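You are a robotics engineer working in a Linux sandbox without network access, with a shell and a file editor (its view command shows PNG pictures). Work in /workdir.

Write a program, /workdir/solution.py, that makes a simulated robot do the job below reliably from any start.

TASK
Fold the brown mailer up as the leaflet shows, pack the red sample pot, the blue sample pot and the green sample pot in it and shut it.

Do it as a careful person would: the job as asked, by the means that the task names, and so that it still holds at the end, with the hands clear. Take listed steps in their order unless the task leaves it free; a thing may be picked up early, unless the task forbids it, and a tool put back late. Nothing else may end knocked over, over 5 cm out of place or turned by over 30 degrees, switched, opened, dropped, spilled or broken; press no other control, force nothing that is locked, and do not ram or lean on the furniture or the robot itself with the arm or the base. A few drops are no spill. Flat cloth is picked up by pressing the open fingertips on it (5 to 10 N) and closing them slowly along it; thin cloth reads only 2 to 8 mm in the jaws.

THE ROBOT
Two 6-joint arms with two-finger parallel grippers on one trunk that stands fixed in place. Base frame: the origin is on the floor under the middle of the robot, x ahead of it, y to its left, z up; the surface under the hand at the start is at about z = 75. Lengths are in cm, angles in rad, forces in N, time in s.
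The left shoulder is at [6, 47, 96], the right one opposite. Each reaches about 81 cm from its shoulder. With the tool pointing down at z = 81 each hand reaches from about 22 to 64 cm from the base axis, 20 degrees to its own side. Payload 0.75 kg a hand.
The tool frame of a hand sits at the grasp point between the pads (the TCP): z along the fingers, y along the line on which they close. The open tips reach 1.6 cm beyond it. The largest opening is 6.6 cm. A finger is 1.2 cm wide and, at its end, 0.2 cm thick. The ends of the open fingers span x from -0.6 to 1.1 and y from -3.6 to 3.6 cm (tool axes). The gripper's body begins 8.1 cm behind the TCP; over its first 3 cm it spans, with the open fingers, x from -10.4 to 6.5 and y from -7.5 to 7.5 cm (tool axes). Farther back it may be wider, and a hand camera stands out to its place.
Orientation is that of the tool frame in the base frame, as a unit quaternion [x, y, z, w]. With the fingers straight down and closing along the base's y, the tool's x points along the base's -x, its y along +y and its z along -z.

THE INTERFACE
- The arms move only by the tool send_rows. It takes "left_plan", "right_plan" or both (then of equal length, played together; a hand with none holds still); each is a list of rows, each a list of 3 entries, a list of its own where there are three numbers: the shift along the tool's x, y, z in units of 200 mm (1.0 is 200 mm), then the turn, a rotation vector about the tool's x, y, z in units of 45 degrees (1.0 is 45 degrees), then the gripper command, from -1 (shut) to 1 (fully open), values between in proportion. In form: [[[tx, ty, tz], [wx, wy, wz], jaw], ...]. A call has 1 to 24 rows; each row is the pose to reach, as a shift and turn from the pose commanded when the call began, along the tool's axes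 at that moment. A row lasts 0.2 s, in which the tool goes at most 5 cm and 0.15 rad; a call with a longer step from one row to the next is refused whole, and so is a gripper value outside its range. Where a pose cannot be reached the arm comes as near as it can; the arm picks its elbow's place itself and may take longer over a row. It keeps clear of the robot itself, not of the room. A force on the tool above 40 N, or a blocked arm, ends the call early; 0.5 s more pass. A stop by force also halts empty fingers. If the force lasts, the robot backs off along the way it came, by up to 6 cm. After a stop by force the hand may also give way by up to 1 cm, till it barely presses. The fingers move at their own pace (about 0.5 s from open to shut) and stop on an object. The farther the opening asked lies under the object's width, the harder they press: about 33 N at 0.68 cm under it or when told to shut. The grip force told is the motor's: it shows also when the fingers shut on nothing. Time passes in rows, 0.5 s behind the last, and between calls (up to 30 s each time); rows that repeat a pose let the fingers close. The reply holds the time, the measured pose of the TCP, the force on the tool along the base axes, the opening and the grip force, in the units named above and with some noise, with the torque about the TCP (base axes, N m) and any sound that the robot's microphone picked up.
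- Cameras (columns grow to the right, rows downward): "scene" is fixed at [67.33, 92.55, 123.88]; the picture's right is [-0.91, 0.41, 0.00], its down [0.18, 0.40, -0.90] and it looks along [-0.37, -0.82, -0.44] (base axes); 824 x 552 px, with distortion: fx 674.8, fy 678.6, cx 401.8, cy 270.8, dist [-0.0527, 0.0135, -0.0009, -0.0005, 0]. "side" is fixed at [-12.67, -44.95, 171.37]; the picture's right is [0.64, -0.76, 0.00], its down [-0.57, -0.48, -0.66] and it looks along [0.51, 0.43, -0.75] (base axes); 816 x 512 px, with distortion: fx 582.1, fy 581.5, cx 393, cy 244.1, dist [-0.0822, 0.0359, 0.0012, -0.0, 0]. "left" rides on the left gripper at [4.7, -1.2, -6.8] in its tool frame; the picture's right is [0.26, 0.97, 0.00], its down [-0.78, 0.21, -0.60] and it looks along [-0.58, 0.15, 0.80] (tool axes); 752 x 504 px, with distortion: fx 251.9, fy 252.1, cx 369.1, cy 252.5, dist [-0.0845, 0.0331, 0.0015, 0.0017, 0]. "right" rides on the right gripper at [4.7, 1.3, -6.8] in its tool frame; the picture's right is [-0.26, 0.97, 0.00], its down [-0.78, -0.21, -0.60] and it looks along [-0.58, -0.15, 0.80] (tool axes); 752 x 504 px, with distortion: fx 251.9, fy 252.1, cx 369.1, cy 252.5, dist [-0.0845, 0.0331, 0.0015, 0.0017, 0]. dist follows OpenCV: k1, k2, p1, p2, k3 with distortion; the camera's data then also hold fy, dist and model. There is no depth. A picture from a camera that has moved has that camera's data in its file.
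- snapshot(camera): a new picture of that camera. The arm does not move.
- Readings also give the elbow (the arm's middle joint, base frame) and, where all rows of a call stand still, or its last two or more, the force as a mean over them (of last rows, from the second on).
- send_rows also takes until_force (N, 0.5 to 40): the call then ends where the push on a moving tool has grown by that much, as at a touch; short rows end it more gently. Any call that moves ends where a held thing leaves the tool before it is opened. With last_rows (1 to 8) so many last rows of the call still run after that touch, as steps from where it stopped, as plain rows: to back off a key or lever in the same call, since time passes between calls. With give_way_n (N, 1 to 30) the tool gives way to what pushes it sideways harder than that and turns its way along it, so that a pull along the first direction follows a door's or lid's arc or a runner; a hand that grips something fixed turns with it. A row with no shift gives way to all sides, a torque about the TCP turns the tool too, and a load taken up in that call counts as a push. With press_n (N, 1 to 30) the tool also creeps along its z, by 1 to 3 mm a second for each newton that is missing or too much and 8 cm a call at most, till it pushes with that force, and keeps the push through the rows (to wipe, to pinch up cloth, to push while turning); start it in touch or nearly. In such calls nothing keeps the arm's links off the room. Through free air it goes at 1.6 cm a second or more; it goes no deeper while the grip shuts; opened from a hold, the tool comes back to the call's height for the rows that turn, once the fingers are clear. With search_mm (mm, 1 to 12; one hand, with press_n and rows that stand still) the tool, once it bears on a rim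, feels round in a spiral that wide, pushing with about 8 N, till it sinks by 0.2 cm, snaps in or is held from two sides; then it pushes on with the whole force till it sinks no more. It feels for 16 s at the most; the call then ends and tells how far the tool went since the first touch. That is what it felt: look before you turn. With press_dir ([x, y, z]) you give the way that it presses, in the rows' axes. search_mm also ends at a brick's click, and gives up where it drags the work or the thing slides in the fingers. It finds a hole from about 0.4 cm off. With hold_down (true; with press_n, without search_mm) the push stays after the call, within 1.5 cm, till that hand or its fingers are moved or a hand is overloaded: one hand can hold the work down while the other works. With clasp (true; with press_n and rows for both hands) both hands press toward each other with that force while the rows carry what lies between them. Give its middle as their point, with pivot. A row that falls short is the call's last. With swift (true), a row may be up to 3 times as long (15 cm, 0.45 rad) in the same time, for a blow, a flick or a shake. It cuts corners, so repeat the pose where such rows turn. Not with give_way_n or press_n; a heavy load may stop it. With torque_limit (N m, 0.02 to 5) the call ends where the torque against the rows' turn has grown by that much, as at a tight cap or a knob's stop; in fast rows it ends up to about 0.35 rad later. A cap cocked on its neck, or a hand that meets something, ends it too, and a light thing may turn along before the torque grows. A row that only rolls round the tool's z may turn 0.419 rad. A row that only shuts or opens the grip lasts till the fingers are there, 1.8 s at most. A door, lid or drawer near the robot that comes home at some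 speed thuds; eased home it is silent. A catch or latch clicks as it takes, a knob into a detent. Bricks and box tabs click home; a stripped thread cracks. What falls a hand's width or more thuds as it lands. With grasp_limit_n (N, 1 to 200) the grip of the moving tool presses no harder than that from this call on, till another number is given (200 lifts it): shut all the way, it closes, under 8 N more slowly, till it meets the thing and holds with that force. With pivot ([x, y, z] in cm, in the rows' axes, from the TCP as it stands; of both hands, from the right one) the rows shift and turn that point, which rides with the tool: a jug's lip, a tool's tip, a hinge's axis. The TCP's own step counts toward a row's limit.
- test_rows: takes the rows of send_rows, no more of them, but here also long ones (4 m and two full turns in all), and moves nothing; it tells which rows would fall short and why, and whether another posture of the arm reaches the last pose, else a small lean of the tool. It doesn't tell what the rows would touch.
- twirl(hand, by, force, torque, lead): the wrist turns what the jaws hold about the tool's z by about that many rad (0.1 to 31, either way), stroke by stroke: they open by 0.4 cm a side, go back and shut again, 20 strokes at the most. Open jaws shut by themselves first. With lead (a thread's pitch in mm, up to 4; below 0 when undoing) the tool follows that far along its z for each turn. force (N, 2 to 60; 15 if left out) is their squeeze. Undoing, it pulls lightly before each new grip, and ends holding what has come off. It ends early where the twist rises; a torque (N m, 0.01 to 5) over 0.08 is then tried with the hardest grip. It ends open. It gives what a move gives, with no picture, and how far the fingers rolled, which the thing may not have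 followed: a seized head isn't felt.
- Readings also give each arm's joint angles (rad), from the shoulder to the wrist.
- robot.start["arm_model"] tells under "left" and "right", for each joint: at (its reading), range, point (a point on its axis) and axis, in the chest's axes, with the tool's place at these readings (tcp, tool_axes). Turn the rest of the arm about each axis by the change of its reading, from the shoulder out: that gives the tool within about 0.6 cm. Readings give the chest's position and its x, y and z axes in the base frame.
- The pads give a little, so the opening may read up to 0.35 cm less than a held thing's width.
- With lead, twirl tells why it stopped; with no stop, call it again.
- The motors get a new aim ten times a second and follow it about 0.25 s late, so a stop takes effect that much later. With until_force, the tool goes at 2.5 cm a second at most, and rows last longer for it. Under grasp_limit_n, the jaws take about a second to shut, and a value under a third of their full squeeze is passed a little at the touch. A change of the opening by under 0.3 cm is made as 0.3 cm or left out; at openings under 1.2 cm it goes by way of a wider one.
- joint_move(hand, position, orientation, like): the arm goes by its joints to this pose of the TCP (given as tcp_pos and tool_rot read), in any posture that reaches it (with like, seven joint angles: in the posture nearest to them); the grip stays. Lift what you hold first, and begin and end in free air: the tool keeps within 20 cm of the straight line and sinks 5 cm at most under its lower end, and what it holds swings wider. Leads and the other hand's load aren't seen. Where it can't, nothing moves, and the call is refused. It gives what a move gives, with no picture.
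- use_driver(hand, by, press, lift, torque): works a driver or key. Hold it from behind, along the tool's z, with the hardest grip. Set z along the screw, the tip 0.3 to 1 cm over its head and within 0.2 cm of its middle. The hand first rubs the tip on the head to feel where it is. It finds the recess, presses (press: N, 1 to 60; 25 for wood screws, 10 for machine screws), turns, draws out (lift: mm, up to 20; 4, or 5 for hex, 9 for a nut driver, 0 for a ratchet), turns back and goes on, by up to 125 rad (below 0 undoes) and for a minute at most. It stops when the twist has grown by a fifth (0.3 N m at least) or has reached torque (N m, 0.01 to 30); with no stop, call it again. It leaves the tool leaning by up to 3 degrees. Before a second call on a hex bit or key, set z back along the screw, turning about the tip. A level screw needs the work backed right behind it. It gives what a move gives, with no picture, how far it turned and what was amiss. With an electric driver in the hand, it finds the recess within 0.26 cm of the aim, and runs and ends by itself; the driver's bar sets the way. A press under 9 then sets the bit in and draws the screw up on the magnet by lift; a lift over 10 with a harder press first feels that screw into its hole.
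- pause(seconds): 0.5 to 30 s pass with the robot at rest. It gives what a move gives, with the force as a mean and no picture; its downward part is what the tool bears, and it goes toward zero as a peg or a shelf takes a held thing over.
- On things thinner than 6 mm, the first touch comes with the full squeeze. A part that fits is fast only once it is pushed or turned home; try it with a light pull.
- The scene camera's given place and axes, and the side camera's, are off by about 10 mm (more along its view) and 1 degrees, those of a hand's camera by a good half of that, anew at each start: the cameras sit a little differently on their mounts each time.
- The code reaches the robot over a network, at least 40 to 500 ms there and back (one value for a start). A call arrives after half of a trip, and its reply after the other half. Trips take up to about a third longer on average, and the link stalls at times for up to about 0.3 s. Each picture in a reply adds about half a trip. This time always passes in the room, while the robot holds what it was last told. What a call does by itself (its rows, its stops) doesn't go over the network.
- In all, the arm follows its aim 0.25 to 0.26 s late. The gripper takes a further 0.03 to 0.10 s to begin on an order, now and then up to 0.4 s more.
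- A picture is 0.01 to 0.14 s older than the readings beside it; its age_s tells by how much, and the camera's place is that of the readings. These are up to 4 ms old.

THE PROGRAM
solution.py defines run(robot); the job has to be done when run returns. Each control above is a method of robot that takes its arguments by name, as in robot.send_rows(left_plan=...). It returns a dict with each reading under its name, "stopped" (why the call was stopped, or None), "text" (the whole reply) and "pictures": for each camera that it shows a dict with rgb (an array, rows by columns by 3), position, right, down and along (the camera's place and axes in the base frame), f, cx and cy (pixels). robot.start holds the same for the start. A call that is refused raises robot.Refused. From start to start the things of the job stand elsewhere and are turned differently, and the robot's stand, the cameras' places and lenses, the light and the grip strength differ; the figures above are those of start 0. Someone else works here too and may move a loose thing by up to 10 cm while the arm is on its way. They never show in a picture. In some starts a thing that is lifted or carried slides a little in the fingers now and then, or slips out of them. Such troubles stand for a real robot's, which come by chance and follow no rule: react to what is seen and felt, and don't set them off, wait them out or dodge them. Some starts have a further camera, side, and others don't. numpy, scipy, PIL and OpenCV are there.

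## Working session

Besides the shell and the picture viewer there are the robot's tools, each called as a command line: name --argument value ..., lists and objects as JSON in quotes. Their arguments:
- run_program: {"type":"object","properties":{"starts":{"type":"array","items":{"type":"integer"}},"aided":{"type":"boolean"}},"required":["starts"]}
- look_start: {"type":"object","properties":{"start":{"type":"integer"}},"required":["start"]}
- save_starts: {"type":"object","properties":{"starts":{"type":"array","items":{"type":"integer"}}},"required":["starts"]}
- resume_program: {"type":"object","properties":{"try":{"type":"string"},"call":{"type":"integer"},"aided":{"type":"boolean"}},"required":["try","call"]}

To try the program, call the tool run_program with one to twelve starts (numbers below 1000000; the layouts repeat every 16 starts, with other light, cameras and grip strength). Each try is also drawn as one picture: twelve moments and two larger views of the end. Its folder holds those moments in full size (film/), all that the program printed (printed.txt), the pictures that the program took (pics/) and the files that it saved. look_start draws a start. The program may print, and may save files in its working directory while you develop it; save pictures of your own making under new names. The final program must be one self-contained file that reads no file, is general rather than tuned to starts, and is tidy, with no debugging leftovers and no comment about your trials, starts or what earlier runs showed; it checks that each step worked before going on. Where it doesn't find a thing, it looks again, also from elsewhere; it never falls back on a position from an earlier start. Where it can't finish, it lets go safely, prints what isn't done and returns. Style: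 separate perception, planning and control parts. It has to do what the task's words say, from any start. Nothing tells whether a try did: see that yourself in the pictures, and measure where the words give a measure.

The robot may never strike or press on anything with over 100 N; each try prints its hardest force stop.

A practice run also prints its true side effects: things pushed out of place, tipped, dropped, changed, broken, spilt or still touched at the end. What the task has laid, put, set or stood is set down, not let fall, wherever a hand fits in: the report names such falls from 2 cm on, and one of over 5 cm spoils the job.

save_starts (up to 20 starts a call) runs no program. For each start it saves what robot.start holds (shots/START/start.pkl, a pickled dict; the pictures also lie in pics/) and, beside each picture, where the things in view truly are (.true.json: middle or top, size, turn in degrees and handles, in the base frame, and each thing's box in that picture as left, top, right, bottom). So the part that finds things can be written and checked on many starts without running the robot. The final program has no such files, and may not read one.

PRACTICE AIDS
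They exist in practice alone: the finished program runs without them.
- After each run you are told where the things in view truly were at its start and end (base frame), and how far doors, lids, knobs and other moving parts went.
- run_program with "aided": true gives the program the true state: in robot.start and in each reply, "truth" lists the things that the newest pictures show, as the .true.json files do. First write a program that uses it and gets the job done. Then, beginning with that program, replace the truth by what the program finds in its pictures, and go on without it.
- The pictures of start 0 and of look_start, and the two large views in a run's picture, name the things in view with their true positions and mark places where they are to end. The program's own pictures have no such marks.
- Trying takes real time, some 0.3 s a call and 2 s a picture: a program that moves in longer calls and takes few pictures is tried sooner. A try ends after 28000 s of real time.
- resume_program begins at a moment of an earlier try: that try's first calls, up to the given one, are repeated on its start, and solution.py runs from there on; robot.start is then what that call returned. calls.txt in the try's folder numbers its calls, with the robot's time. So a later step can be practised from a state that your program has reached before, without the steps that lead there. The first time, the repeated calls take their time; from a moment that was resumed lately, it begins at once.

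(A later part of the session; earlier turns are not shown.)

```bash
cd /workdir; cat > tmp/lst.py <<'E'
import json,glob,pickle,numpy as np
parts={}
for i in range(16):
    T={}
    for f in glob.glob(f'shots/{i}/pics/*.true.json'):
        for t in json.load(open(f))['things']: T[t['name']]=t
    s=pickle.load(open(f'shots/{i}/start.pkl','rb'))
    m=T['brown mailer']
    print(i,'mailer',m['centre'],m['size'],m['yaw'],'| pots',[(T.get(c+' sample pot',{}).get('centre',[0,0])[:2]) for c in ['red','blue','green']],T['red sample pot']['size'], s['arm_model']['left']['point'][1], list(s['pictures']))
    a=np.radians(m['yaw']+90); R=np.array([[np.cos(a),np.sin(a),0],[-np.sin(a),np.cos(a),0],[0,0,1]])
    c=np.array(m['centre'])
    for n,t in T.items():
        if 'pivot' in t:
            parts.setdefault(n,[]).append(np.r_[R@(np.array(t['centre'])-c),R@(np.array(t['pivot'])-c),R@np.array(t['axis']),R@(np.array(t.get('handles',[c])[0])-c),t['shut_open']])
        if n=='brown mailer inside': parts.setdefault(n,[]).append(np.r_[R@(np.array(t['top'])-c),t['size']])
np.set_printoptions(precision=2,suppress=True,linewidth=200)
for n in sorted(parts): print(n[13:].ljust(20),len(parts[n]),np.mean(parts[n],0), np.std(parts[n],0).max().round(2))
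E
python3 tmp/lst.py
```

```text
0 mailer [29.0, 29.6, 75.1] [18.6, 11.8, 0.3] -120.0 | pots [[24.1, -0.9], [31.6, -1.0], [39.1, -1.2]] [3.8, 3.8, 3.4] [6.0, 47.0, 0.0] ['scene', 'right', 'left', 'side']
1 mailer [33.2, 17.3, 75.1] [18.6, 11.8, 0.3] -108.0 | pots [[36.7, -25.7], [35.0, -18.4], [33.2, -11.1]] [3.8, 3.8, 3.4] [6.0, 47.0, 0.0] ['scene', 'right', 'left', 'side']
2 mailer [34.0, 26.7, 75.1] [18.6, 11.8, 0.3] -91.0 | pots [[35.1, -16.3], [35.7, -8.8], [36.3, -1.3]] [3.8, 3.8, 3.4] [6.0, 47.0, 0.0] ['scene', 'right', 'left', 'side']
3 mailer [41.7, 22.1, 75.1] [18.6, 11.8, 0.3] -90.0 | pots [[27.2, -13.0], [34.6, -12.2], [42.1, -11.4]] [3.8, 3.8, 3.4] [6.0, 47.0, 0.0] ['scene', 'right', 'left', 'side']
4 mailer [30.0, 18.4, 75.1] [18.6, 11.8, 0.3] -25.0 | pots [[44.7, -11.2], [50.0, -5.8], [55.2, -0.5]] [3.8, 3.8, 3.4] [6.0, 47.0, 0.0] ['scene', 'right', 'left', 'side']
5 mailer [30.9, 19.9, 75.1] [18.6, 11.8, 0.3] -92.0 | pots [[28.1, -14.1], [35.6, -14.1], [43.1, -14.2]] [3.8, 3.8, 3.4] [6.0, 47.0, 0.0] ['scene', 'right', 'left', 'side']
6 mailer [42.1, 24.4, 75.1] [18.6, 11.8, 0.3] -87.0 | pots [[30.0, -5.5], [37.4, -6.3], [44.9, -7.1]] [3.8, 3.8, 3.4] [6.0, 47.0, 0.0] ['scene', 'right', 'left', 'side']
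7 mailer [40.5, 14.2, 75.1] [18.6, 11.8, 0.3] -54.0 | pots [[38.6, -16.9], [34.4, -23.1], [30.2, -29.3]] [3.8, 3.8, 3.4] [6.0, 47.0, 0.0] ['scene', 'right', 'left', 'side']
8 mailer [41.7, 24.4, 75.1] [18.6, 11.8, 0.3] -51.0 | pots [[28.3, 0.1], [35.7, -0.6], [43.2, -1.3]] [3.8, 3.8, 3.4] [6.0, 47.0, 0.0] ['scene', 'right', 'left', 'side']
9 mailer [32.8, 16.7, 75.1] [18.6, 11.8, 0.3] -61.0 | pots [[28.0, -11.3], [35.5, -11.8], [43.0, -12.2]] [3.8, 3.8, 3.4] [6.0, 47.0, 0.0] ['scene', 'right', 'left', 'side']
10 mailer [26.6, 32.2, 75.1] [18.6, 11.8, 0.3] -101.0 | pots [[33.6, -3.0], [33.0, -10.4], [32.4, -17.9]] [3.8, 3.8, 3.4] [6.0, 47.0, 0.0] ['scene', 'right', 'left', 'side']
11 mailer [36.1, 9.7, 75.1] [18.6, 11.8, 0.3] -80.0 | pots [[37.0, -18.7], [44.4, -18.1], [51.9, -17.4]] [3.8, 3.8, 3.4] [6.0, 47.0, 0.0] ['scene', 'right', 'left', 'side']
12 mailer [37.7, 11.9, 75.1] [18.6, 11.8, 0.3] -83.0 | pots [[27.1, -22.8], [34.6, -22.5], [42.1, -22.1]] [3.8, 3.8, 3.4] [6.0, 47.0, 0.0] ['scene', 'right', 'left', 'side']
13 mailer [28.3, 8.8, 75.1] [18.6, 11.8, 0.3] -58.0 | pots [[28.0, -35.4], [25.9, -28.2], [23.8, -21.0]] [3.8, 3.8, 3.4] [6.0, 47.0, 0.0] ['scene', 'right', 'left', 'side']
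14 mailer [30.0, 16.7, 75.1] [18.6, 11.8, 0.3] -85.0 | pots [[39.6, -12.5], [47.1, -13.1], [54.6, -13.7]] [3.8, 3.8, 3.4] [6.0, 47.0, 0.0] ['scene', 'right', 'left', 'side']
15 mailer [39.4, 14.7, 75.1] [18.6, 11.8, 0.3] -47.0 | pots [[27.4, -15.1], [34.9, -16.3], [42.3, -17.5]] [3.8, 3.8, 3.4] [6.0, 47.0, 0.0] ['scene', 'right', 'left', 'side']
er paddle            1 [36.29 -4.7  19.9  39.16 -5.9  20.7  -0.37 -0.92  0.   34.78 -4.08 19.7   0.   20.  ] 0.0
back wall            14 [ 9.06 -0.01  0.    5.89 -0.01  0.   -0.   -1.    0.    0.    0.    0.   90.    0.  ] 0.07
front wall           15 [-9.03 -0.01  0.   -5.92 -0.01  0.    0.    1.    0.    0.    0.    0.   90.    0.  ] 0.06
inside               16 [ 0.39  0.01  0.2  14.2   9.1 ] 0.04
left back ear        9 [ 8.93 11.61  0.    9.12  8.97  0.    1.    0.    0.    8.52 13.69  0.   90.    0.  ] 0.07
left front ear       10 [-8.93 11.62  0.   -9.14  8.98  0.    1.   -0.    0.   -8.54 13.68  0.   90.    0.  ] 0.09
left inner wall      3 [-0.02 19.38  0.    0.01 16.28  0.    1.    0.    0.    0.01 21.7   0.   90.    0.  ] 0.14
left lid wing        3 [18.03 10.54  0.   17.75  8.21  0.    1.   -0.    0.   19.2  12.79  0.   90.    0.  ] 0.08
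left outer wall      14 [-0.   12.49  0.   -0.    9.3   0.    1.   -0.    0.    0.    0.    0.   90.    0.  ] 0.07
left wall top        8 [-0.05 15.99  0.   -0.06 15.61  0.    1.    0.    0.    0.    0.    0.   90.    0.  ] 0.08
lid                  7 [17.93 -0.01  0.   12.18 -0.04  0.   -0.   -1.    0.    0.    0.    0.   90.    0.  ] 0.1
right back ear       13 [  8.91 -11.61   0.     9.12  -9.     0.    -1.    -0.     0.     8.51 -13.71   0.    90.     0.  ] 0.07
right front ear      12 [ -8.94 -11.62   0.    -9.14  -8.97   0.    -1.     0.     0.    -8.55 -13.68   0.    90.     0.  ] 0.07
right inner wall     12 [ -0.03 -19.41   0.    -0.04 -16.32   0.    -1.     0.     0.    -0.03 -21.74   0.    90.     0.  ] 0.09
right lid wing       5 [ 17.97 -10.64   0.    17.73  -8.28   0.    -1.     0.     0.    19.17 -12.88   0.    90.     0.  ] 0.06
right outer wall     14 [ -0.02 -12.51   0.    -0.01  -9.33   0.    -1.     0.     0.     0.     0.     0.    90.     0.  ] 0.06
right wall top       13 [ -0.03 -16.     0.    -0.04 -15.62   0.    -1.     0.     0.     0.     0.     0.    90.     0.  ] 0.07
tuck flap            1 [26.42 -0.16  0.   23.65 -0.09  0.    0.   -1.    0.   28.46 -0.17  0.   90.    0.  ] 0.0
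trigger              2 [-10.22 -62.07  22.4   -9.95 -62.34  24.7   -0.64  -0.74   0.   -10.72 -61.62  21.9    0.    20.  ] 11.55
```

```bash
cd /workdir; python3 -c "
from PIL import Image
im=Image.open('shots/7/pics/000_side.png'); print(im.size)
a=Image.open('shots/8/pics/000_side.png'); print(a.size)
b=Image.open('shots/4/pics/000_scene.png'); print(b.size)
for i in range(16): print(i,[Image.open(f'shots/{i}/pics/000_{c}.png').size for c in ['scene','side','left','right']])
w,h=a.size
a.crop((int(w*.56),int(h*.08),int(w*.98),int(h*.66))).resize((1400,1200),Image.LANCZOS).save('tmp/leaf.png')
"
```

```text
(816, 512)
(816, 512)
(824, 552)
0 [(824, 552), (816, 512), (752, 504), (752, 504)]
1 [(824, 552), (816, 512), (752, 504), (752, 504)]
2 [(824, 552), (816, 512), (752, 504), (752, 504)]
3 [(824, 552), (816, 512), (752, 504), (752, 504)]
4 [(824, 552), (816, 512), (752, 504), (752, 504)]
5 [(824, 552), (816, 512), (752, 504), (752, 504)]
6 [(824, 552), (816, 512), (752, 504), (752, 504)]
7 [(824, 552), (816, 512), (752, 504), (752, 504)]
8 [(824, 552), (816, 512), (752, 504), (752, 504)]
9 [(824, 552), (816, 512), (752, 504), (752, 504)]
10 [(824, 552), (816, 512), (752, 504), (752, 504)]
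11 [(824, 552), (816, 512), (752, 504), (752, 504)]
12 [(824, 552), (816, 512), (752, 504), (752, 504)]
13 [(824, 552), (816, 512), (752, 504), (752, 504)]
14 [(824, 552), (816, 512), (752, 504), (752, 504)]
15 [(824, 552), (816, 512), (752, 504), (752, 504)]
```

View /workdir/tmp/leaf.png

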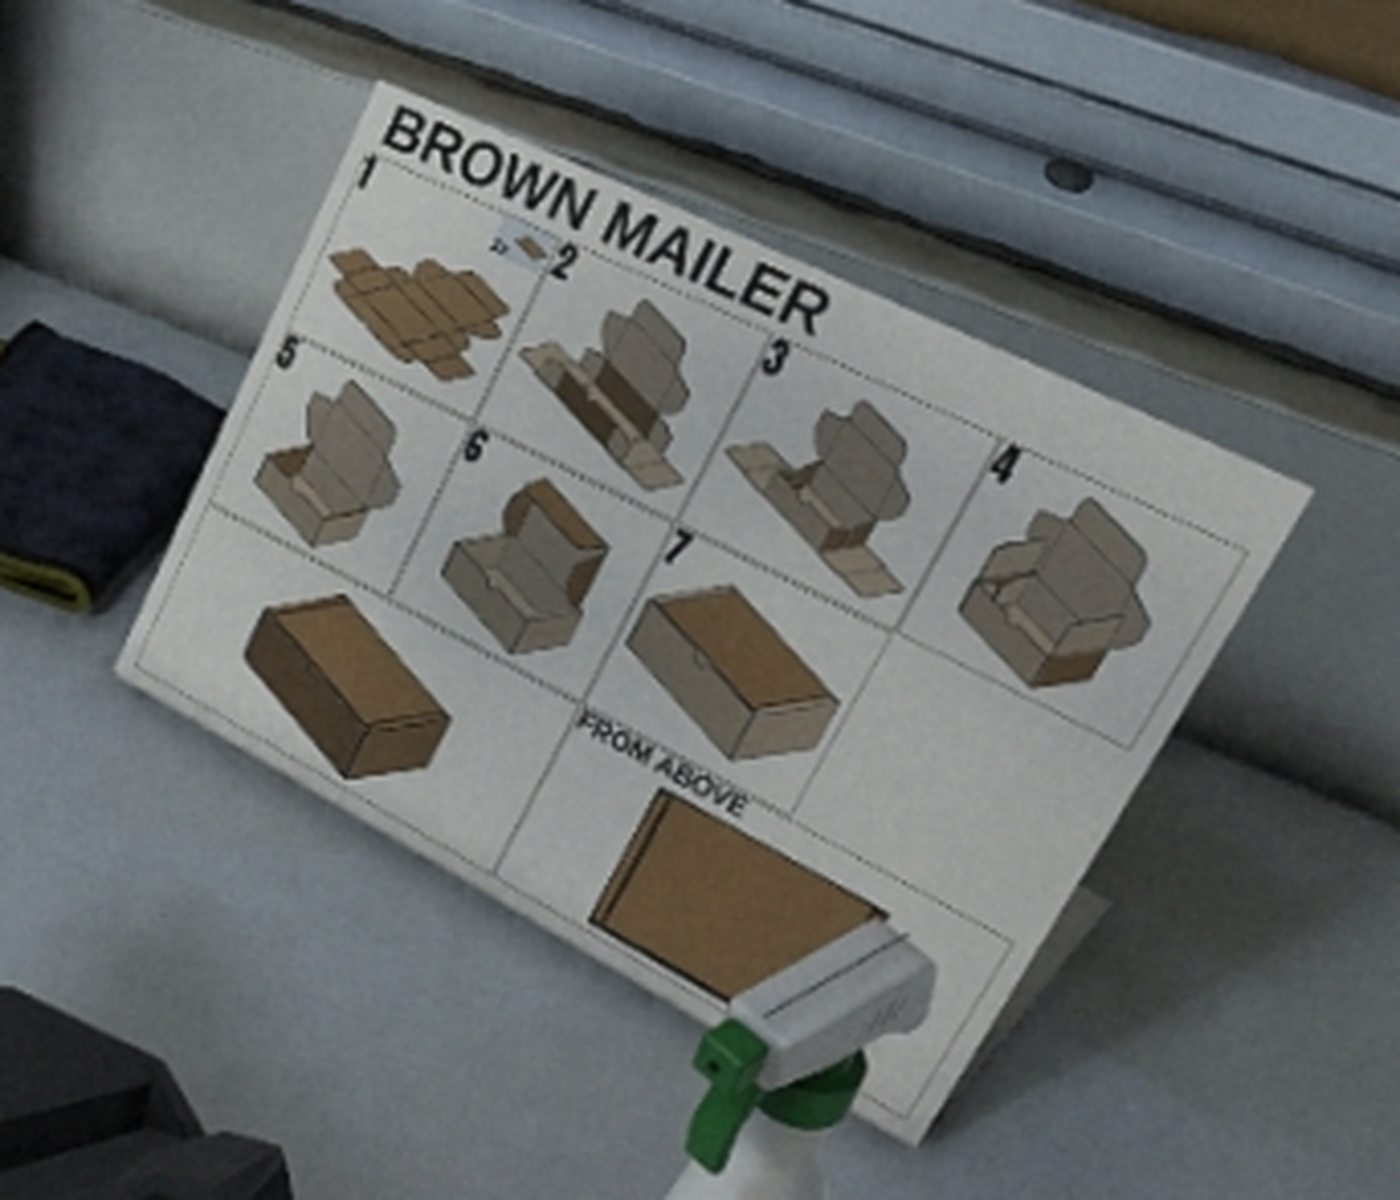

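```bash
cd /workdir; cat > solution.py <<'E'
import numpy as np, time, os, sys
def run(robot):
    print(os.getcwd(), os.listdir('.'), sys.version)
    print([m for m in dir(robot) if not m.startswith('_')])
    print(robot.start.keys())
    print(len(robot.start['truth']), [t['name'] for t in robot.start['truth']])
    t=time.time()
    r=robot.send_rows(left_plan=[[[0,0,0.05*k],[0,0,0],-1] for k in range(1,6)])
    print(time.time()-t, r['text'], r.keys(), list(r['pictures']))
    t=time.time()
    r=robot.pause(seconds=1)
    print(time.time()-t, r['text'], r.keys())
    for c in ['left','scene']:
        t=time.time()
        r=robot.snapshot(camera=c)
        print(time.time()-t, r['text'], r.keys(), [t['name'] for t in r['truth']])
    t=time.time()
    r=robot.test_rows(left_plan=[[[0,0,0.05*k],[0,0,0],-1] for k in range(1,6)])
    print(time.time()-t, r)
    t=time.time()
    r=robot.send_rows(left_plan=[[[0,0,0.05*k],[0,0,0],-1] for k in range(1,25)],until_force=5)
    print(time.time()-t, r['text'])
    r=robot.pause(seconds=1)
    print(r['text'])
    r=robot.snapshot(camera='left')
    r=robot.snapshot(camera='scene')
E
```

```text
(no output)
```

run_program --starts '[3]' --aided true

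```text
start 3: the program ran to its end; ended at 17 s after 9 calls; force stops 0; side effects: none; picture: runs/002_start3/film.png
truly, at the start (base frame, cm): brown mailer middle [41.7, 22.1, 75.1], turned -90.0 degrees; red sample pot middle [27.2, -13.0, 77.2], turned -84.0 degrees; brown mailer inside top [42.1, 22.1, 75.3], turned -90.0 degrees; blue sample pot middle [34.6, -12.2, 77.2], turned -84.0 degrees; green sample pot middle [42.1, -11.4, 77.2], turned -84.0 degrees; sample board middle [34.6, -12.2, 75.2], turned -84.0 degrees; brown mailer front wall middle [32.7, 22.1, 75.1], turned to 0.0 degrees (shut 90.0, open 0.0); brown mailer left front ear middle [32.7, 33.7, 75.1], turned to -0.0 degrees (shut 90.0, open 0.0); brown mailer right inner wall middle [41.7, 2.7, 75.1], turned to 0.0 degrees (shut 90.0, open 0.0); brown mailer right front ear middle [32.8, 10.4, 75.1], turned to -0.0 degrees (shut 90.0, open 0.0); brown mailer left outer wall middle [41.6, 34.6, 75.1], turned to -0.0 degrees (shut 90.0, open 0.0); brown mailer right outer wall middle [41.7, 9.6, 75.1], turned to -0.0 degrees (shut 90.0, open 0.0); brown mailer right wall top middle [41.7, 6.1, 75.1], turned to 0.0 degrees (shut 90.0, open 0.0); brown mailer back wall middle [50.7, 22.1, 75.1], turned to -0.0 degrees (shut 90.0, open 0.0); brown mailer left wall top middle [41.6, 38.1, 75.1], turned to 0.0 degrees (shut 90.0, open 0.0); old toothbrush middle [48.0, -31.0, 75.8], turned -86.0 degrees
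truly, at the end (base frame, cm): brown mailer middle [41.7, 22.1, 75.2], turned -90.0 degrees; red sample pot middle [27.2, -13.0, 77.2], turned -84.0 degrees; brown mailer inside top [42.1, 22.1, 75.3], turned -90.0 degrees; blue sample pot middle [34.6, -12.2, 77.2], turned -84.0 degrees; green sample pot middle [42.1, -11.4, 77.2], turned -84.0 degrees; brown mailer front wall middle [32.6, 22.1, 75.2], turned to 0.0 degrees (shut 90.0, open 0.0); brown mailer left front ear middle [32.7, 33.7, 75.2], turned to 0.0 degrees (shut 90.0, open 0.0); brown mailer right front ear middle [32.8, 10.4, 75.2], turned to 0.0 degrees (shut 90.0, open 0.0); brown mailer left outer wall middle [41.6, 34.6, 75.2], turned to 0.0 degrees (shut 90.0, open 0.0); brown mailer right outer wall middle [41.7, 9.6, 75.2], turned to 0.0 degrees (shut 90.0, open 0.0); brown mailer back wall middle [50.7, 22.1, 75.2], turned to -0.0 degrees (shut 90.0, open 0.0); brown mailer left wall top middle [41.6, 38.1, 75.2], turned to -0.0 degrees (shut 90.0, open 0.0); brown mailer right wall top middle [41.7, 6.1, 75.2], turned to -0.0 degrees (shut 90.0, open 0.0); brown mailer left back ear middle [50.5, 33.7, 75.2], turned to 0.0 degrees (shut 90.0, open 0.0); brown mailer left inner wall middle [41.6, 41.5, 75.2], turned to -0.0 degrees (shut 90.0, open 0.0); brown mailer right back ear middle [50.6, 10.5, 75.2], turned to 0.0 degrees (shut 90.0, open 0.0)
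truly, parts that move: brown mailer front wall turns from 90 (shut) to 0 (open) degrees: 0 at the start, 0 to 0 on the way, 0 at the end; brown mailer left front ear turns from 90 (shut) to 0 (open) degrees: -0 at the start, -0 to -0 on the way, 0 at the end; brown mailer right inner wall turns from 90 (shut) to 0 (open) degrees: 0 at the start, 0 to 0 on the way, 0 at the end; brown mailer right front ear turns from 90 (shut) to 0 (open) degrees: -0 at the start, -0 to -0 on the way, 0 at the end; brown mailer left outer wall turns from 90 (shut) to 0 (open) degrees: -0 at the start, -0 to -0 on the way, 0 at the end; brown mailer right outer wall turns from 90 (shut) to 0 (open) degrees: -0 at the start, -0 to -0 on the way, 0 at the end; brown mailer right wall top turns from 90 (shut) to 0 (open) degrees: 0 at the start, 0 to 0 on the way, -0 at the end; brown mailer back wall turns from 90 (shut) to 0 (open) degrees: -0 at the start, -0 to -0 on the way, -0 at the end
 38.1, 75.1], 'moves': 'turns', 'axis': [1.0, 0.0, 0.0], 'pivot': [41.6, 37.7, 75.1], 'now': 0.0, 'shut_open': [90.0, 0.0]}, {'name': 'brown mailer right wall top', 'centre': [41.7, 6.1, 75.1], 'moves': 'turns', 'axis': [-1.0, 0.0, 0.0], 'pivot': [41.7, 6.5, 75.1], 'now': 0.0, 'shut_open': [90.0, 0.0]}, {'name': 'brown mailer right inner wall', 'centre': [41.7, 2.7, 75.1], 'handles': [[41.8, 0.3, 75.1]], 'moves': 'turns', 'axis': [-1.0, 0.0, 0.0], 'pivot': [41.7, 5.8, 75.1], 'now': 0.0, 'shut_open': [90.0, 0.0]}, {'name': 'brown mailer left back ear', 'centre': [50.6, 33.7, 75.1], 'handles': [[50.2, 35.8, 75.1]], 'moves': 'turns', 'axis': [1.0, 0.0, 0.0], 'pivot': [50.8, 31.1, 75.1], 'now': 0.0, 'shut_open': [90.0, 0.0]}], 'pictures': {}}
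10.935012102127075 time_s: 14.6
left_tcp_pos: [35.17, 22.64, 76.78]
left_tool_rot: [0.001, 1.0, -0.003, 0.003]
left_contact_force: [1.3, -1.7, 6.5]
left_moment: [0.08, 0.03, -0.02]
left_grip_width: 0.0
left_grip_force: 25.5
left_joint angles: [0.696, 0.471, 0.0, 1.988, -0.002, 0.674, 0.695]
left_elbow: [20.49, 34.91, 120.02]
right_tcp_pos: [33.16, -12.23, 100.7]
right_tool_rot: [-0.002, 1.0, -0.006, -0.003]
right_contact_force: [-0.5, 0.8, 0.5]
right_moment: [-0.05, 0.05, 0.01]
right_grip_width: 6.6
right_grip_force: 0.0
right_joint angles: [0.908, 0.297, 0.0, 1.349, 0.0, 1.508, 0.904]
right_elbow: [14.89, -35.59, 123.03]
left joints allow a turn about the tool's z of: [3.665, -2.269]
chest position: [-0.0, -0.01, 96.01]
chest axes: [[1.0, 0.0, 0.0002], [0.0, 1.0, 0.0], [-0.0002, 0.0, 1.0]]
stopped in row 24 (left hand): the force on the tool changed by as much as was asked; the commanded pose now lies on the row's line, as far along as the tool got
time_s: 16.3
left_tcp_pos: [35.13, 22.67, 76.8]
left_tool_rot: [0.001, 1.0, -0.002, 0.003]
left_contact_force: [-2.2, 1.8, -1.0]
left_mean force: [0.65, -0.78, 3.21]
left_moment: [-0.13, -0.17, 0.02]
left_grip_width: 0.0
left_grip_force: 25.6
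left_joint angles: [0.696, 0.471, 0.0, 1.988, -0.002, 0.679, 0.695]
left_elbow: [20.49, 34.91, 120.02]
right_tcp_pos: [33.15, -12.23, 100.7]
right_tool_rot: [-0.002, 1.0, -0.006, -0.003]
right_contact_force: [0.4, -0.3, 1.2]
right_mean force: [0.56, 0.76, 0.51]
right_moment: [-0.01, 0.03, 0.01]
right_grip_width: 6.6
right_grip_force: 0.0
right_joint angles: [0.908, 0.297, 0.0, 1.349, 0.0, 1.508, 0.904]
right_elbow: [14.89, -35.59, 123.03]
chest position: [0.01, -0.01, 96.01]
chest axes: [[1.0, 0.0, 0.0], [0.0, 1.0, 0.0], [0.0, 0.0, 1.0]]
```

```bash
cd /workdir; ls -R runs/002_start3 | head -50; cat runs/002_start3/calls.txt | cut -c1-300; cut -c1-400 runs/002_start3/printed.txt | grep -v "^right_\|^chest" | head -70
```

```text
runs/002_start3:
calls.txt
film
film.png
pics
printed.txt
solution.py

runs/002_start3/film:
00_0s.png
01_0s.png
02_4s.png
03_4s.png
04_4s.png
05_15s.png
06_15s.png
07_17s.png
08_17s.png
09_17s.png
10_17s.png
11_17s.png

runs/002_start3/pics:
000_left.json
000_left.png
000_right.json
000_right.png
000_scene.json
000_scene.png
000_side.json
000_side.png
003_left.json
003_left.png
004_scene.json
004_scene.png
009_left.json
009_left.png
010_scene.json
010_scene.png
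1 1.7 s send_rows
2 3.4 s pause
3 3.6 s snapshot
4 3.9 s snapshot
5 4.2 s test_rows
6 14.6 s send_rows
7 16.3 s pause
8 16.5 s snapshot
9 16.8 s snapshot
/workdir/runs/002_start3 ['.link', 'solution.py', 'printed.txt', 'pics'] 3.13.15 (main, Aug  5 2026, 12:25:43) [GCC 15.3.0]
['Refused', 'start']
dict_keys(['stopped', 'text', 'time_s', 'left_tcp_pos', 'left_tool_rot', 'left_contact_force', 'left_moment', 'left_grip_width', 'left_grip_force', 'left_joint angles', 'left_elbow', 'right_tcp_pos', 'right_tool_rot', 'right_contact_force', 'right_moment', 'right_grip_width', 'right_grip_force', 'right_joint angles', 'right_elbow', 'chest position', 'chest axes', 'truth', 'pictures', 'arm_model'])
16 ['brown mailer', 'red sample pot', 'brown mailer inside', 'blue sample pot', 'green sample pot', 'sample board', 'brown mailer front wall', 'brown mailer left front ear', 'brown mailer right inner wall', 'brown mailer right front ear', 'brown mailer left outer wall', 'brown mailer right outer wall', 'brown mailer right wall top', 'brown mailer back wall', 'brown mailer left wall top', 'old toot
1.7898077964782715 time_s: 1.7
left_tcp_pos: [34.91, 22.91, 99.82]
left_tool_rot: [0.001, 1.0, -0.002, 0.002]
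left_contact_force: [1.2, 0.0, 3.8]
left_moment: [0.07, 0.18, -0.01]
left_grip_width: 0.0
left_grip_force: 25.6
left_joint angles: [0.695, 0.072, 0.0, 1.689, 0.002, 1.375, 0.691]
left_elbow: [12.21, 41.8, 125.49]
left joints allow a turn about the tool's z of: [3.665, -2.269]
2.2699711322784424 time_s: 3.4
left_tcp_pos: [34.87, 22.92, 99.74]
left_tool_rot: [0.001, 1.0, -0.001, 0.001]
left_contact_force: [0.1, -0.7, 2.9]
left_mean force: [0.75, -0.58, 3.13]
left_moment: [0.09, 0.21, -0.02]
left_grip_width: 0.0
left_grip_force: 26.1
left_joint angles: [0.695, 0.073, 0.0, 1.691, 0.002, 1.374, 0.691]
left_elbow: [12.21, 41.8, 125.49]
1.6741926670074463 taken dict_keys(['stopped', 'text', 'taken', 'truth', 'pictures']) ['brown mailer', 'red sample pot', 'brown mailer inside', 'blue sample pot', 'green sample pot', 'brown mailer front wall', 'sample board', 'brown mailer left front ear', 'brown mailer right front ear', 'brown mailer left outer wall', 'brown mailer right outer wall', 'brown mailer back wall', 'brown mailer left w
1.7361476421356201 taken dict_keys(['stopped', 'text', 'taken', 'truth', 'pictures']) ['brown mailer', 'red sample pot', 'brown mailer inside', 'blue sample pot', 'green sample pot', 'brown mailer front wall', 'sample board', 'brown mailer left front ear', 'brown mailer right front ear', 'brown mailer left outer wall', 'brown mailer right outer wall', 'brown mailer back wall', 'brown mailer left w
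0.5778903961181641 {'stopped': None, 'text': 'every row is in reach', 'every row is in reach': '', 'truth': [{'name': 'brown mailer', 'centre': [41.7, 22.1, 75.1], 'size': [18.6, 11.8, 0.3], 'yaw': -90.0, 'tilt': 0, 'foot_top_z': [75.0, 75.3]}, {'name': 'red sample pot', 'centre': [27.2, -13.0, 77.2], 'size': [3.8, 3.8, 3.4], 'yaw': -84.0, 'tilt': 0, 'foot_top_z': [75.5, 78.9]}, {'name': 'brown ma
10.935012102127075 time_s: 14.6
left_tcp_pos: [35.17, 22.64, 76.78]
left_tool_rot: [0.001, 1.0, -0.003, 0.003]
left_contact_force: [1.3, -1.7, 6.5]
left_moment: [0.08, 0.03, -0.02]
left_grip_width: 0.0
left_grip_force: 25.5
left_joint angles: [0.696, 0.471, 0.0, 1.988, -0.002, 0.674, 0.695]
left_elbow: [20.49, 34.91, 120.02]
left joints allow a turn about the tool's z of: [3.665, -2.269]
stopped in row 24 (left hand): the force on the tool changed by as much as was asked; the commanded pose now lies on the row's line, as far along as the tool got
time_s: 16.3
left_tcp_pos: [35.13, 22.67, 76.8]
left_tool_rot: [0.001, 1.0, -0.002, 0.003]
left_contact_force: [-2.2, 1.8, -1.0]
left_mean force: [0.65, -0.78, 3.21]
left_moment: [-0.13, -0.17, 0.02]
left_grip_width: 0.0
left_grip_force: 25.6
left_joint angles: [0.696, 0.471, 0.0, 1.988, -0.002, 0.679, 0.695]
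left_elbow: [20.49, 34.91, 120.02]
```

View /workdir/runs/002_start3/film.png

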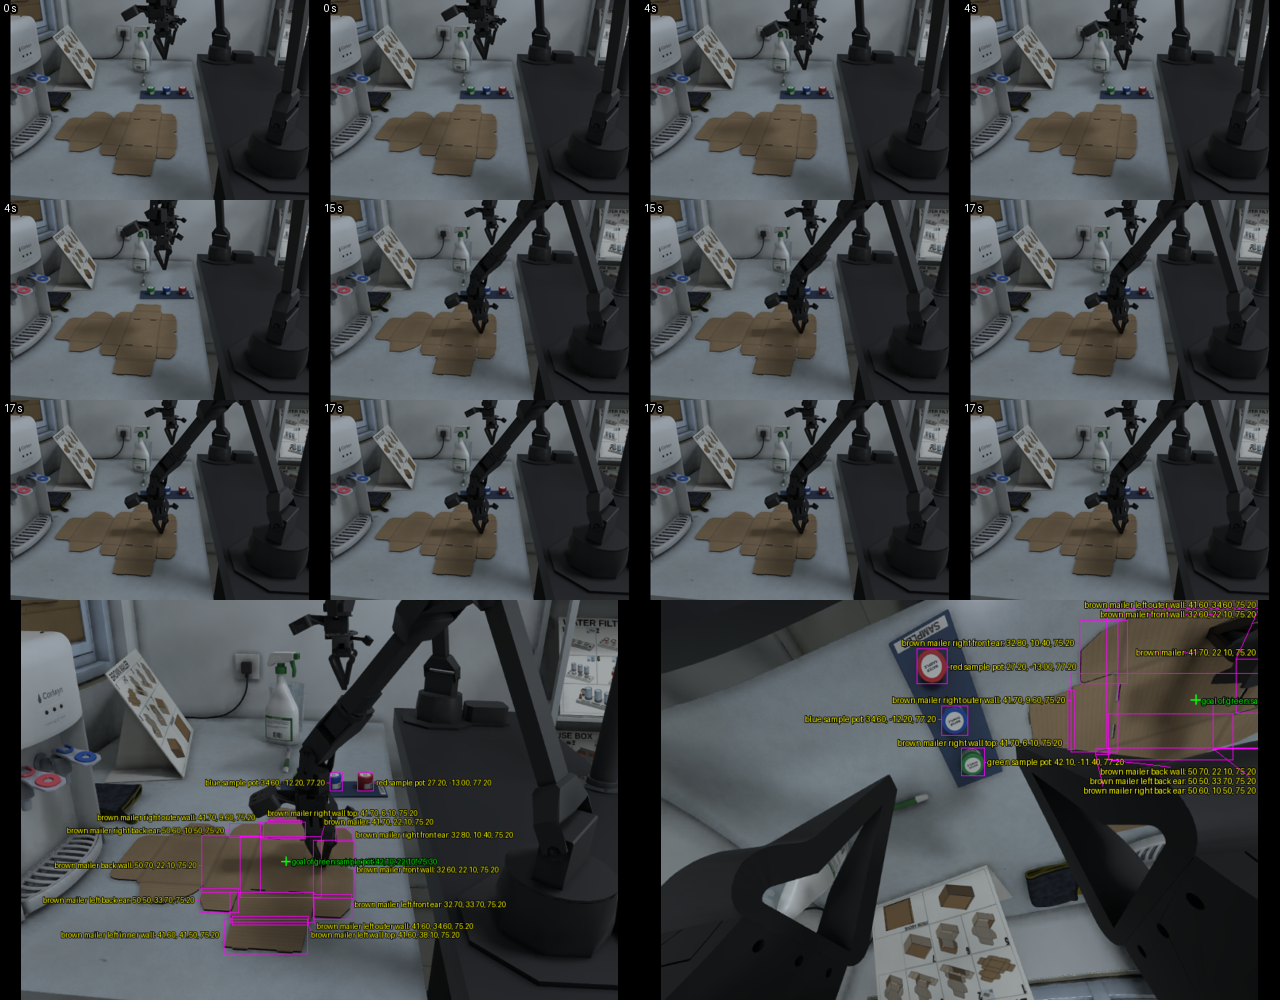

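View /workdir/runs/002_start3/pics/009_left.png

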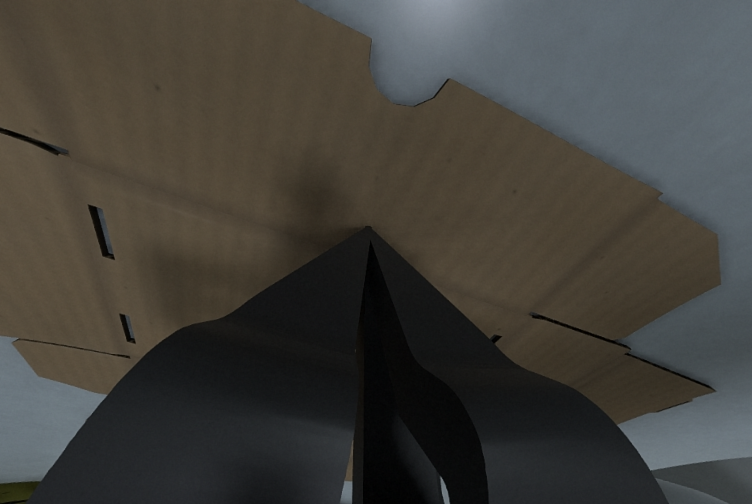

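View /workdir/runs/002_start3/pics/010_scene.png

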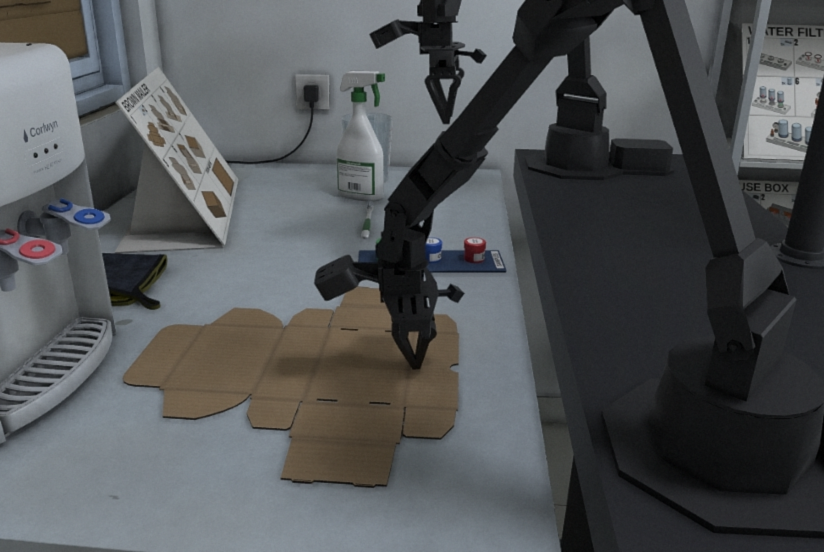

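View /workdir/runs/002_start3/pics/003_left.png

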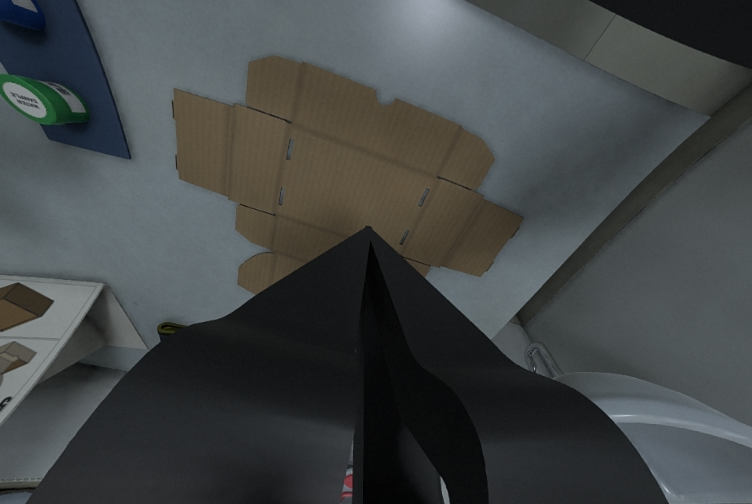

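```bash
cd /workdir; pip list 2>/dev/null | head -40; which gcc g++ ffmpeg; mkdir -p dev
cat > dev/lib.py <<'E'
import numpy as np, cv2, json
from scipy.spatial.transform import Rotation as Rot
np.set_printoptions(precision=2,suppress=True,linewidth=160)
def unit(v):
    v=np.asarray(v,float); return v/np.linalg.norm(v)
def pose(R,p):
    T=np.eye(4); T[:3,:3]=R; T[:3,3]=p; return T
def inv(T):
    return pose(T[:3,:3].T,-T[:3,:3].T@T[:3,3])
def app(T,P):
    return np.asarray(P,float)@T[:3,:3].T+T[:3,3]
def rotv(v): return Rot.from_rotvec(v).as_matrix()
def logr(R): return Rot.from_matrix(R).as_rotvec()
def rz(d): return rotv([0,0,np.radians(d)])
def rx(d): return rotv([np.radians(d),0,0])
def ry(d): return rotv([0,np.radians(d),0])
DOWN=np.diag([-1.,1,-1])
def frame(z,y):
    z=unit(z); y=np.asarray(y,float); y=unit(y-z*(y@z)); return np.c_[np.cross(y,z),y,z]
def lerp(A,B,t):
    return pose(A[:3,:3]@rotv(t*logr(A[:3,:3].T@B[:3,:3])),A[:3,3]+t*(B[:3,3]-A[:3,3]))
TIP=1.6
def tip_pose(R,p):
    return pose(R,np.asarray(p,float)-R[:,2]*TIP)
class Cam:
    def __init__(s,d):
        s.K=np.array([[d['f'],0,d['cx']],[0,d.get('fy',d['f']),d['cy']],[0,0,1.]]); s.dist=np.array(d.get('dist',[0]*5),float)
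        R=np.c_[d['right'],d['down'],d['along']]; U,_,V=np.linalg.svd(R)
        s.T=pose(U@V,d['position']); s.rgb=d.get('rgb')
    def proj(s,P,T=None):
        Q=app(inv(s.T if T is None else T),P); z=np.maximum(Q[...,2],1e-3); x=Q[...,0]/z; y=Q[...,1]/z
        k1,k2,p1,p2,k3=s.dist; r=x*x+y*y; f=1+k1*r+k2*r*r+k3*r**3
        return np.stack([s.K[0,0]*(x*f+2*p1*x*y+p2*(r+2*x*x))+s.K[0,2], s.K[1,1]*(y*f+p1*(r+2*y*y)+2*p2*x*y)+s.K[1,2]],-1)
    def rays(s,px,T=None):
        T=s.T if T is None else T
        n=cv2.undistortPointsIter(np.asarray(px,float).reshape(-1,1,2),s.K,s.dist,None,None,(3,50,1e-8)).reshape(-1,2)
        return np.c_[n,np.ones(len(n))]@T[:3,:3].T
    def plane(s,px,z,T=None):
        T=s.T if T is None else T
        d=s.rays(px,T); return T[:3,3]+d*((z-T[2,3])/d[:,2])[:,None]
def load(path):
    from PIL import Image
    d=json.load(open(path[:-4]+'.json')); d['rgb']=np.array(Image.open(path).convert('RGB')); return Cam(d)
HANDS=('left','right')
class Bot:
    def __init__(s,robot,cmd=None):
        s.robot=robot; s.last=robot.start; s.n=0
        s.cmd={h:s.meas(h) for h in HANDS}; s.jaw={h:s.last[h+'_grip_width']/3.3-1 for h in HANDS}
        s.truth={}; s.note(robot.start)
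    def note(s,r):
        for t in r.get('truth',[]) or []: s.truth[t['name'].replace('brown mailer ','')]=t
    def meas(s,h): return pose(Rot.from_quat(s.last[h+'_tool_rot']).as_matrix(),s.last[h+'_tcp_pos'])
    def tip(s,h): return app(s.meas(h),[0,0,TIP])
    def force(s,h): return np.array(s.last.get(h+'_mean force',s.last[h+'_contact_force']))
    def snap(s,c):
        r=s.robot.snapshot(camera=c); s.n+=1; s.note(r); return Cam(r['pictures'][c])
    def angles(s,*names):
        return {k:t['now'] for k,t in s.truth.items() if 'now' in t and (abs(t['now'])>0.5 or k in names)}
    def pause(s,t=0.5):
        s.last=s.robot.pause(seconds=t); s.n+=1; return s.last
    def rows(s,plans,jaws=None,**kw):
        """plans: hand -> list of absolute poses (<=24)"""
        a={}
        for h,L in plans.items():
            Ci=inv(s.cmd[h]); rows=[]
            for i,T in enumerate(L):
                D=Ci@T; j=(jaws or {}).get(h,s.jaw[h]); j=j[i] if np.ndim(j) else j
                rows.append([(D[:3,3]/20).tolist(),(logr(D[:3,:3])/(np.pi/4)).tolist(),float(j)])
            a[h+'_plan']=rows
        r=s.robot.send_rows(**a,**kw); s.last=r; s.n+=1
        for h,L in plans.items():
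            s.jaw[h]=a[h+'_plan'][-1][2]
            if r['stopped']:
                pts=[s.cmd[h]]+list(L); m=s.meas(h); best=None
                import re
                g=re.search(r'row (\d+)',r['stopped']); k=int(g.group(1)) if g else len(L)
                for i in range(k):
                    A,B=pts[i],pts[i+1]; d=B[:3,3]-A[:3,3]; t=np.clip((m[:3,3]-A[:3,3])@d/max(d@d,1e-9),0,1)
                    e=np.linalg.norm(A[:3,3]+t*d-m[:3,3])
                    if best is None or e<=best[0]: best=(e,lerp(A,B,t))
                s.cmd[h]=best[1]
            else: s.cmd[h]=L[-1]
        if r['stopped']: print('  stopped:',r['stopped'])
        extra=[l for l in r['text'].split('\n') if not l.startswith(('left_','right_','chest','time_s','left joints','right joints','stopped'))]
        if extra: print('  text:',extra)
        return r
    def path(s,ways,step=2.5,turn=0.12,jaws=None,hold=0,**kw):
        """ways: hand -> list of waypoints (equal count)"""
        n=len(next(iter(ways.values()))); cur={h:s.cmd[h] for h in ways}; out={h:[] for h in ways}
        for i in range(n):
            k=max(1,*[int(np.ceil(max(np.linalg.norm(ways[h][i][:3,3]-cur[h][:3,3])/step,np.linalg.norm(logr(cur[h][:3,:3].T@ways[h][i][:3,:3]))/turn))) for h in ways])
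            for h in ways:
                out[h]+=[lerp(cur[h],ways[h][i],(j+1)/k) for j in range(k)]; cur[h]=ways[h][i]
        for h in ways: out[h]+=[cur[h]]*hold
        N=len(next(iter(out.values())))
        for i in range(0,N,24):
            r=s.rows({h:out[h][i:i+24] for h in ways},jaws,**kw)
            if r['stopped']: break
        return r
    def go(s,h,T,jaw=None,**kw):
        return s.path({h:T if isinstance(T,list) else [T]},jaws=None if jaw is None else {h:jaw},**kw)
    def shift(s,h,d,**kw):
        T=s.cmd[h].copy(); T[:3,3]+=d; return s.go(h,T,**kw)
    def settle(s,h,T,n=3,tol=0.15):
        for i in range(n):
            m=s.meas(h); e=T[:3,3]-m[:3,3]; w=logr(T[:3,:3]@m[:3,:3].T)
            if np.linalg.norm(e)<tol: break
            C=s.cmd[h]; s.go(h,pose(rotv(w*0.7)@C[:3,:3],C[:3,3]+e),hold=1)
    def say(s,tag,*hands):
        for h in hands or HANDS:
            print(f"[{s.n}] {tag} {h} t={s.last['time_s']} tip",s.tip(h),'cmd-meas',s.cmd[h][:3,3]-s.meas(h)[:3,3],'rot',np.degrees(logr(s.cmd[h][:3,:3]@s.meas(h)[:3,:3].T)),'F',s.force(h),'w',s.last[h+'_grip_width'])
E
cat > solution.py <<'E'
import sys; sys.path.insert(0,'/workdir/dev')
from lib import *
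def run(robot):
    b=Bot(robot)
    c=np.array([41.7,22.1,75.3])
    # views of the blank
    for p,R in [([46,22,101],DOWN),([50,22,97],ry(20)@DOWN),([60,22,92],ry(20)@DOWN),([62,30,84],ry(25)@DOWN),([42,36,84],ry(25)@DOWN),([38,28,84],ry(20)@DOWN),([52,34,84],ry(25)@DOWN),([46,22,97],rz(60)@DOWN),([46,22,97],rz(-60)@DOWN)]:
        b.go('left',pose(R,p),jaw=1,hold=2,step=4); b.say('view','left'); b.snap('left')
    # look at the right gripper from the left camera
    b.go('left',pose(frame([0,-1,-0.5],[1,0,0]),[40,14,95]),hold=2,step=4); b.say('look','left')
    for a,j in [(0,1),(0,-1),(90,-1),(90,1),(45,1),(-90,-1)]:
        b.go('right',pose(rz(a)@DOWN,[40,-3,92]),jaw=j,hold=3,step=4); b.say('show','right'); b.snap('left')
        if a in(0,90) : b.snap('right')
E
```

```text
which: no gcc in (/usr/local/sbin:/usr/local/bin:/usr/sbin:/usr/bin:/sbin:/bin)
which: no g++ in (/usr/local/sbin:/usr/local/bin:/usr/sbin:/usr/bin:/sbin:/bin)
which: no ffmpeg in (/usr/local/sbin:/usr/local/bin:/usr/sbin:/usr/bin:/sbin:/bin)
```

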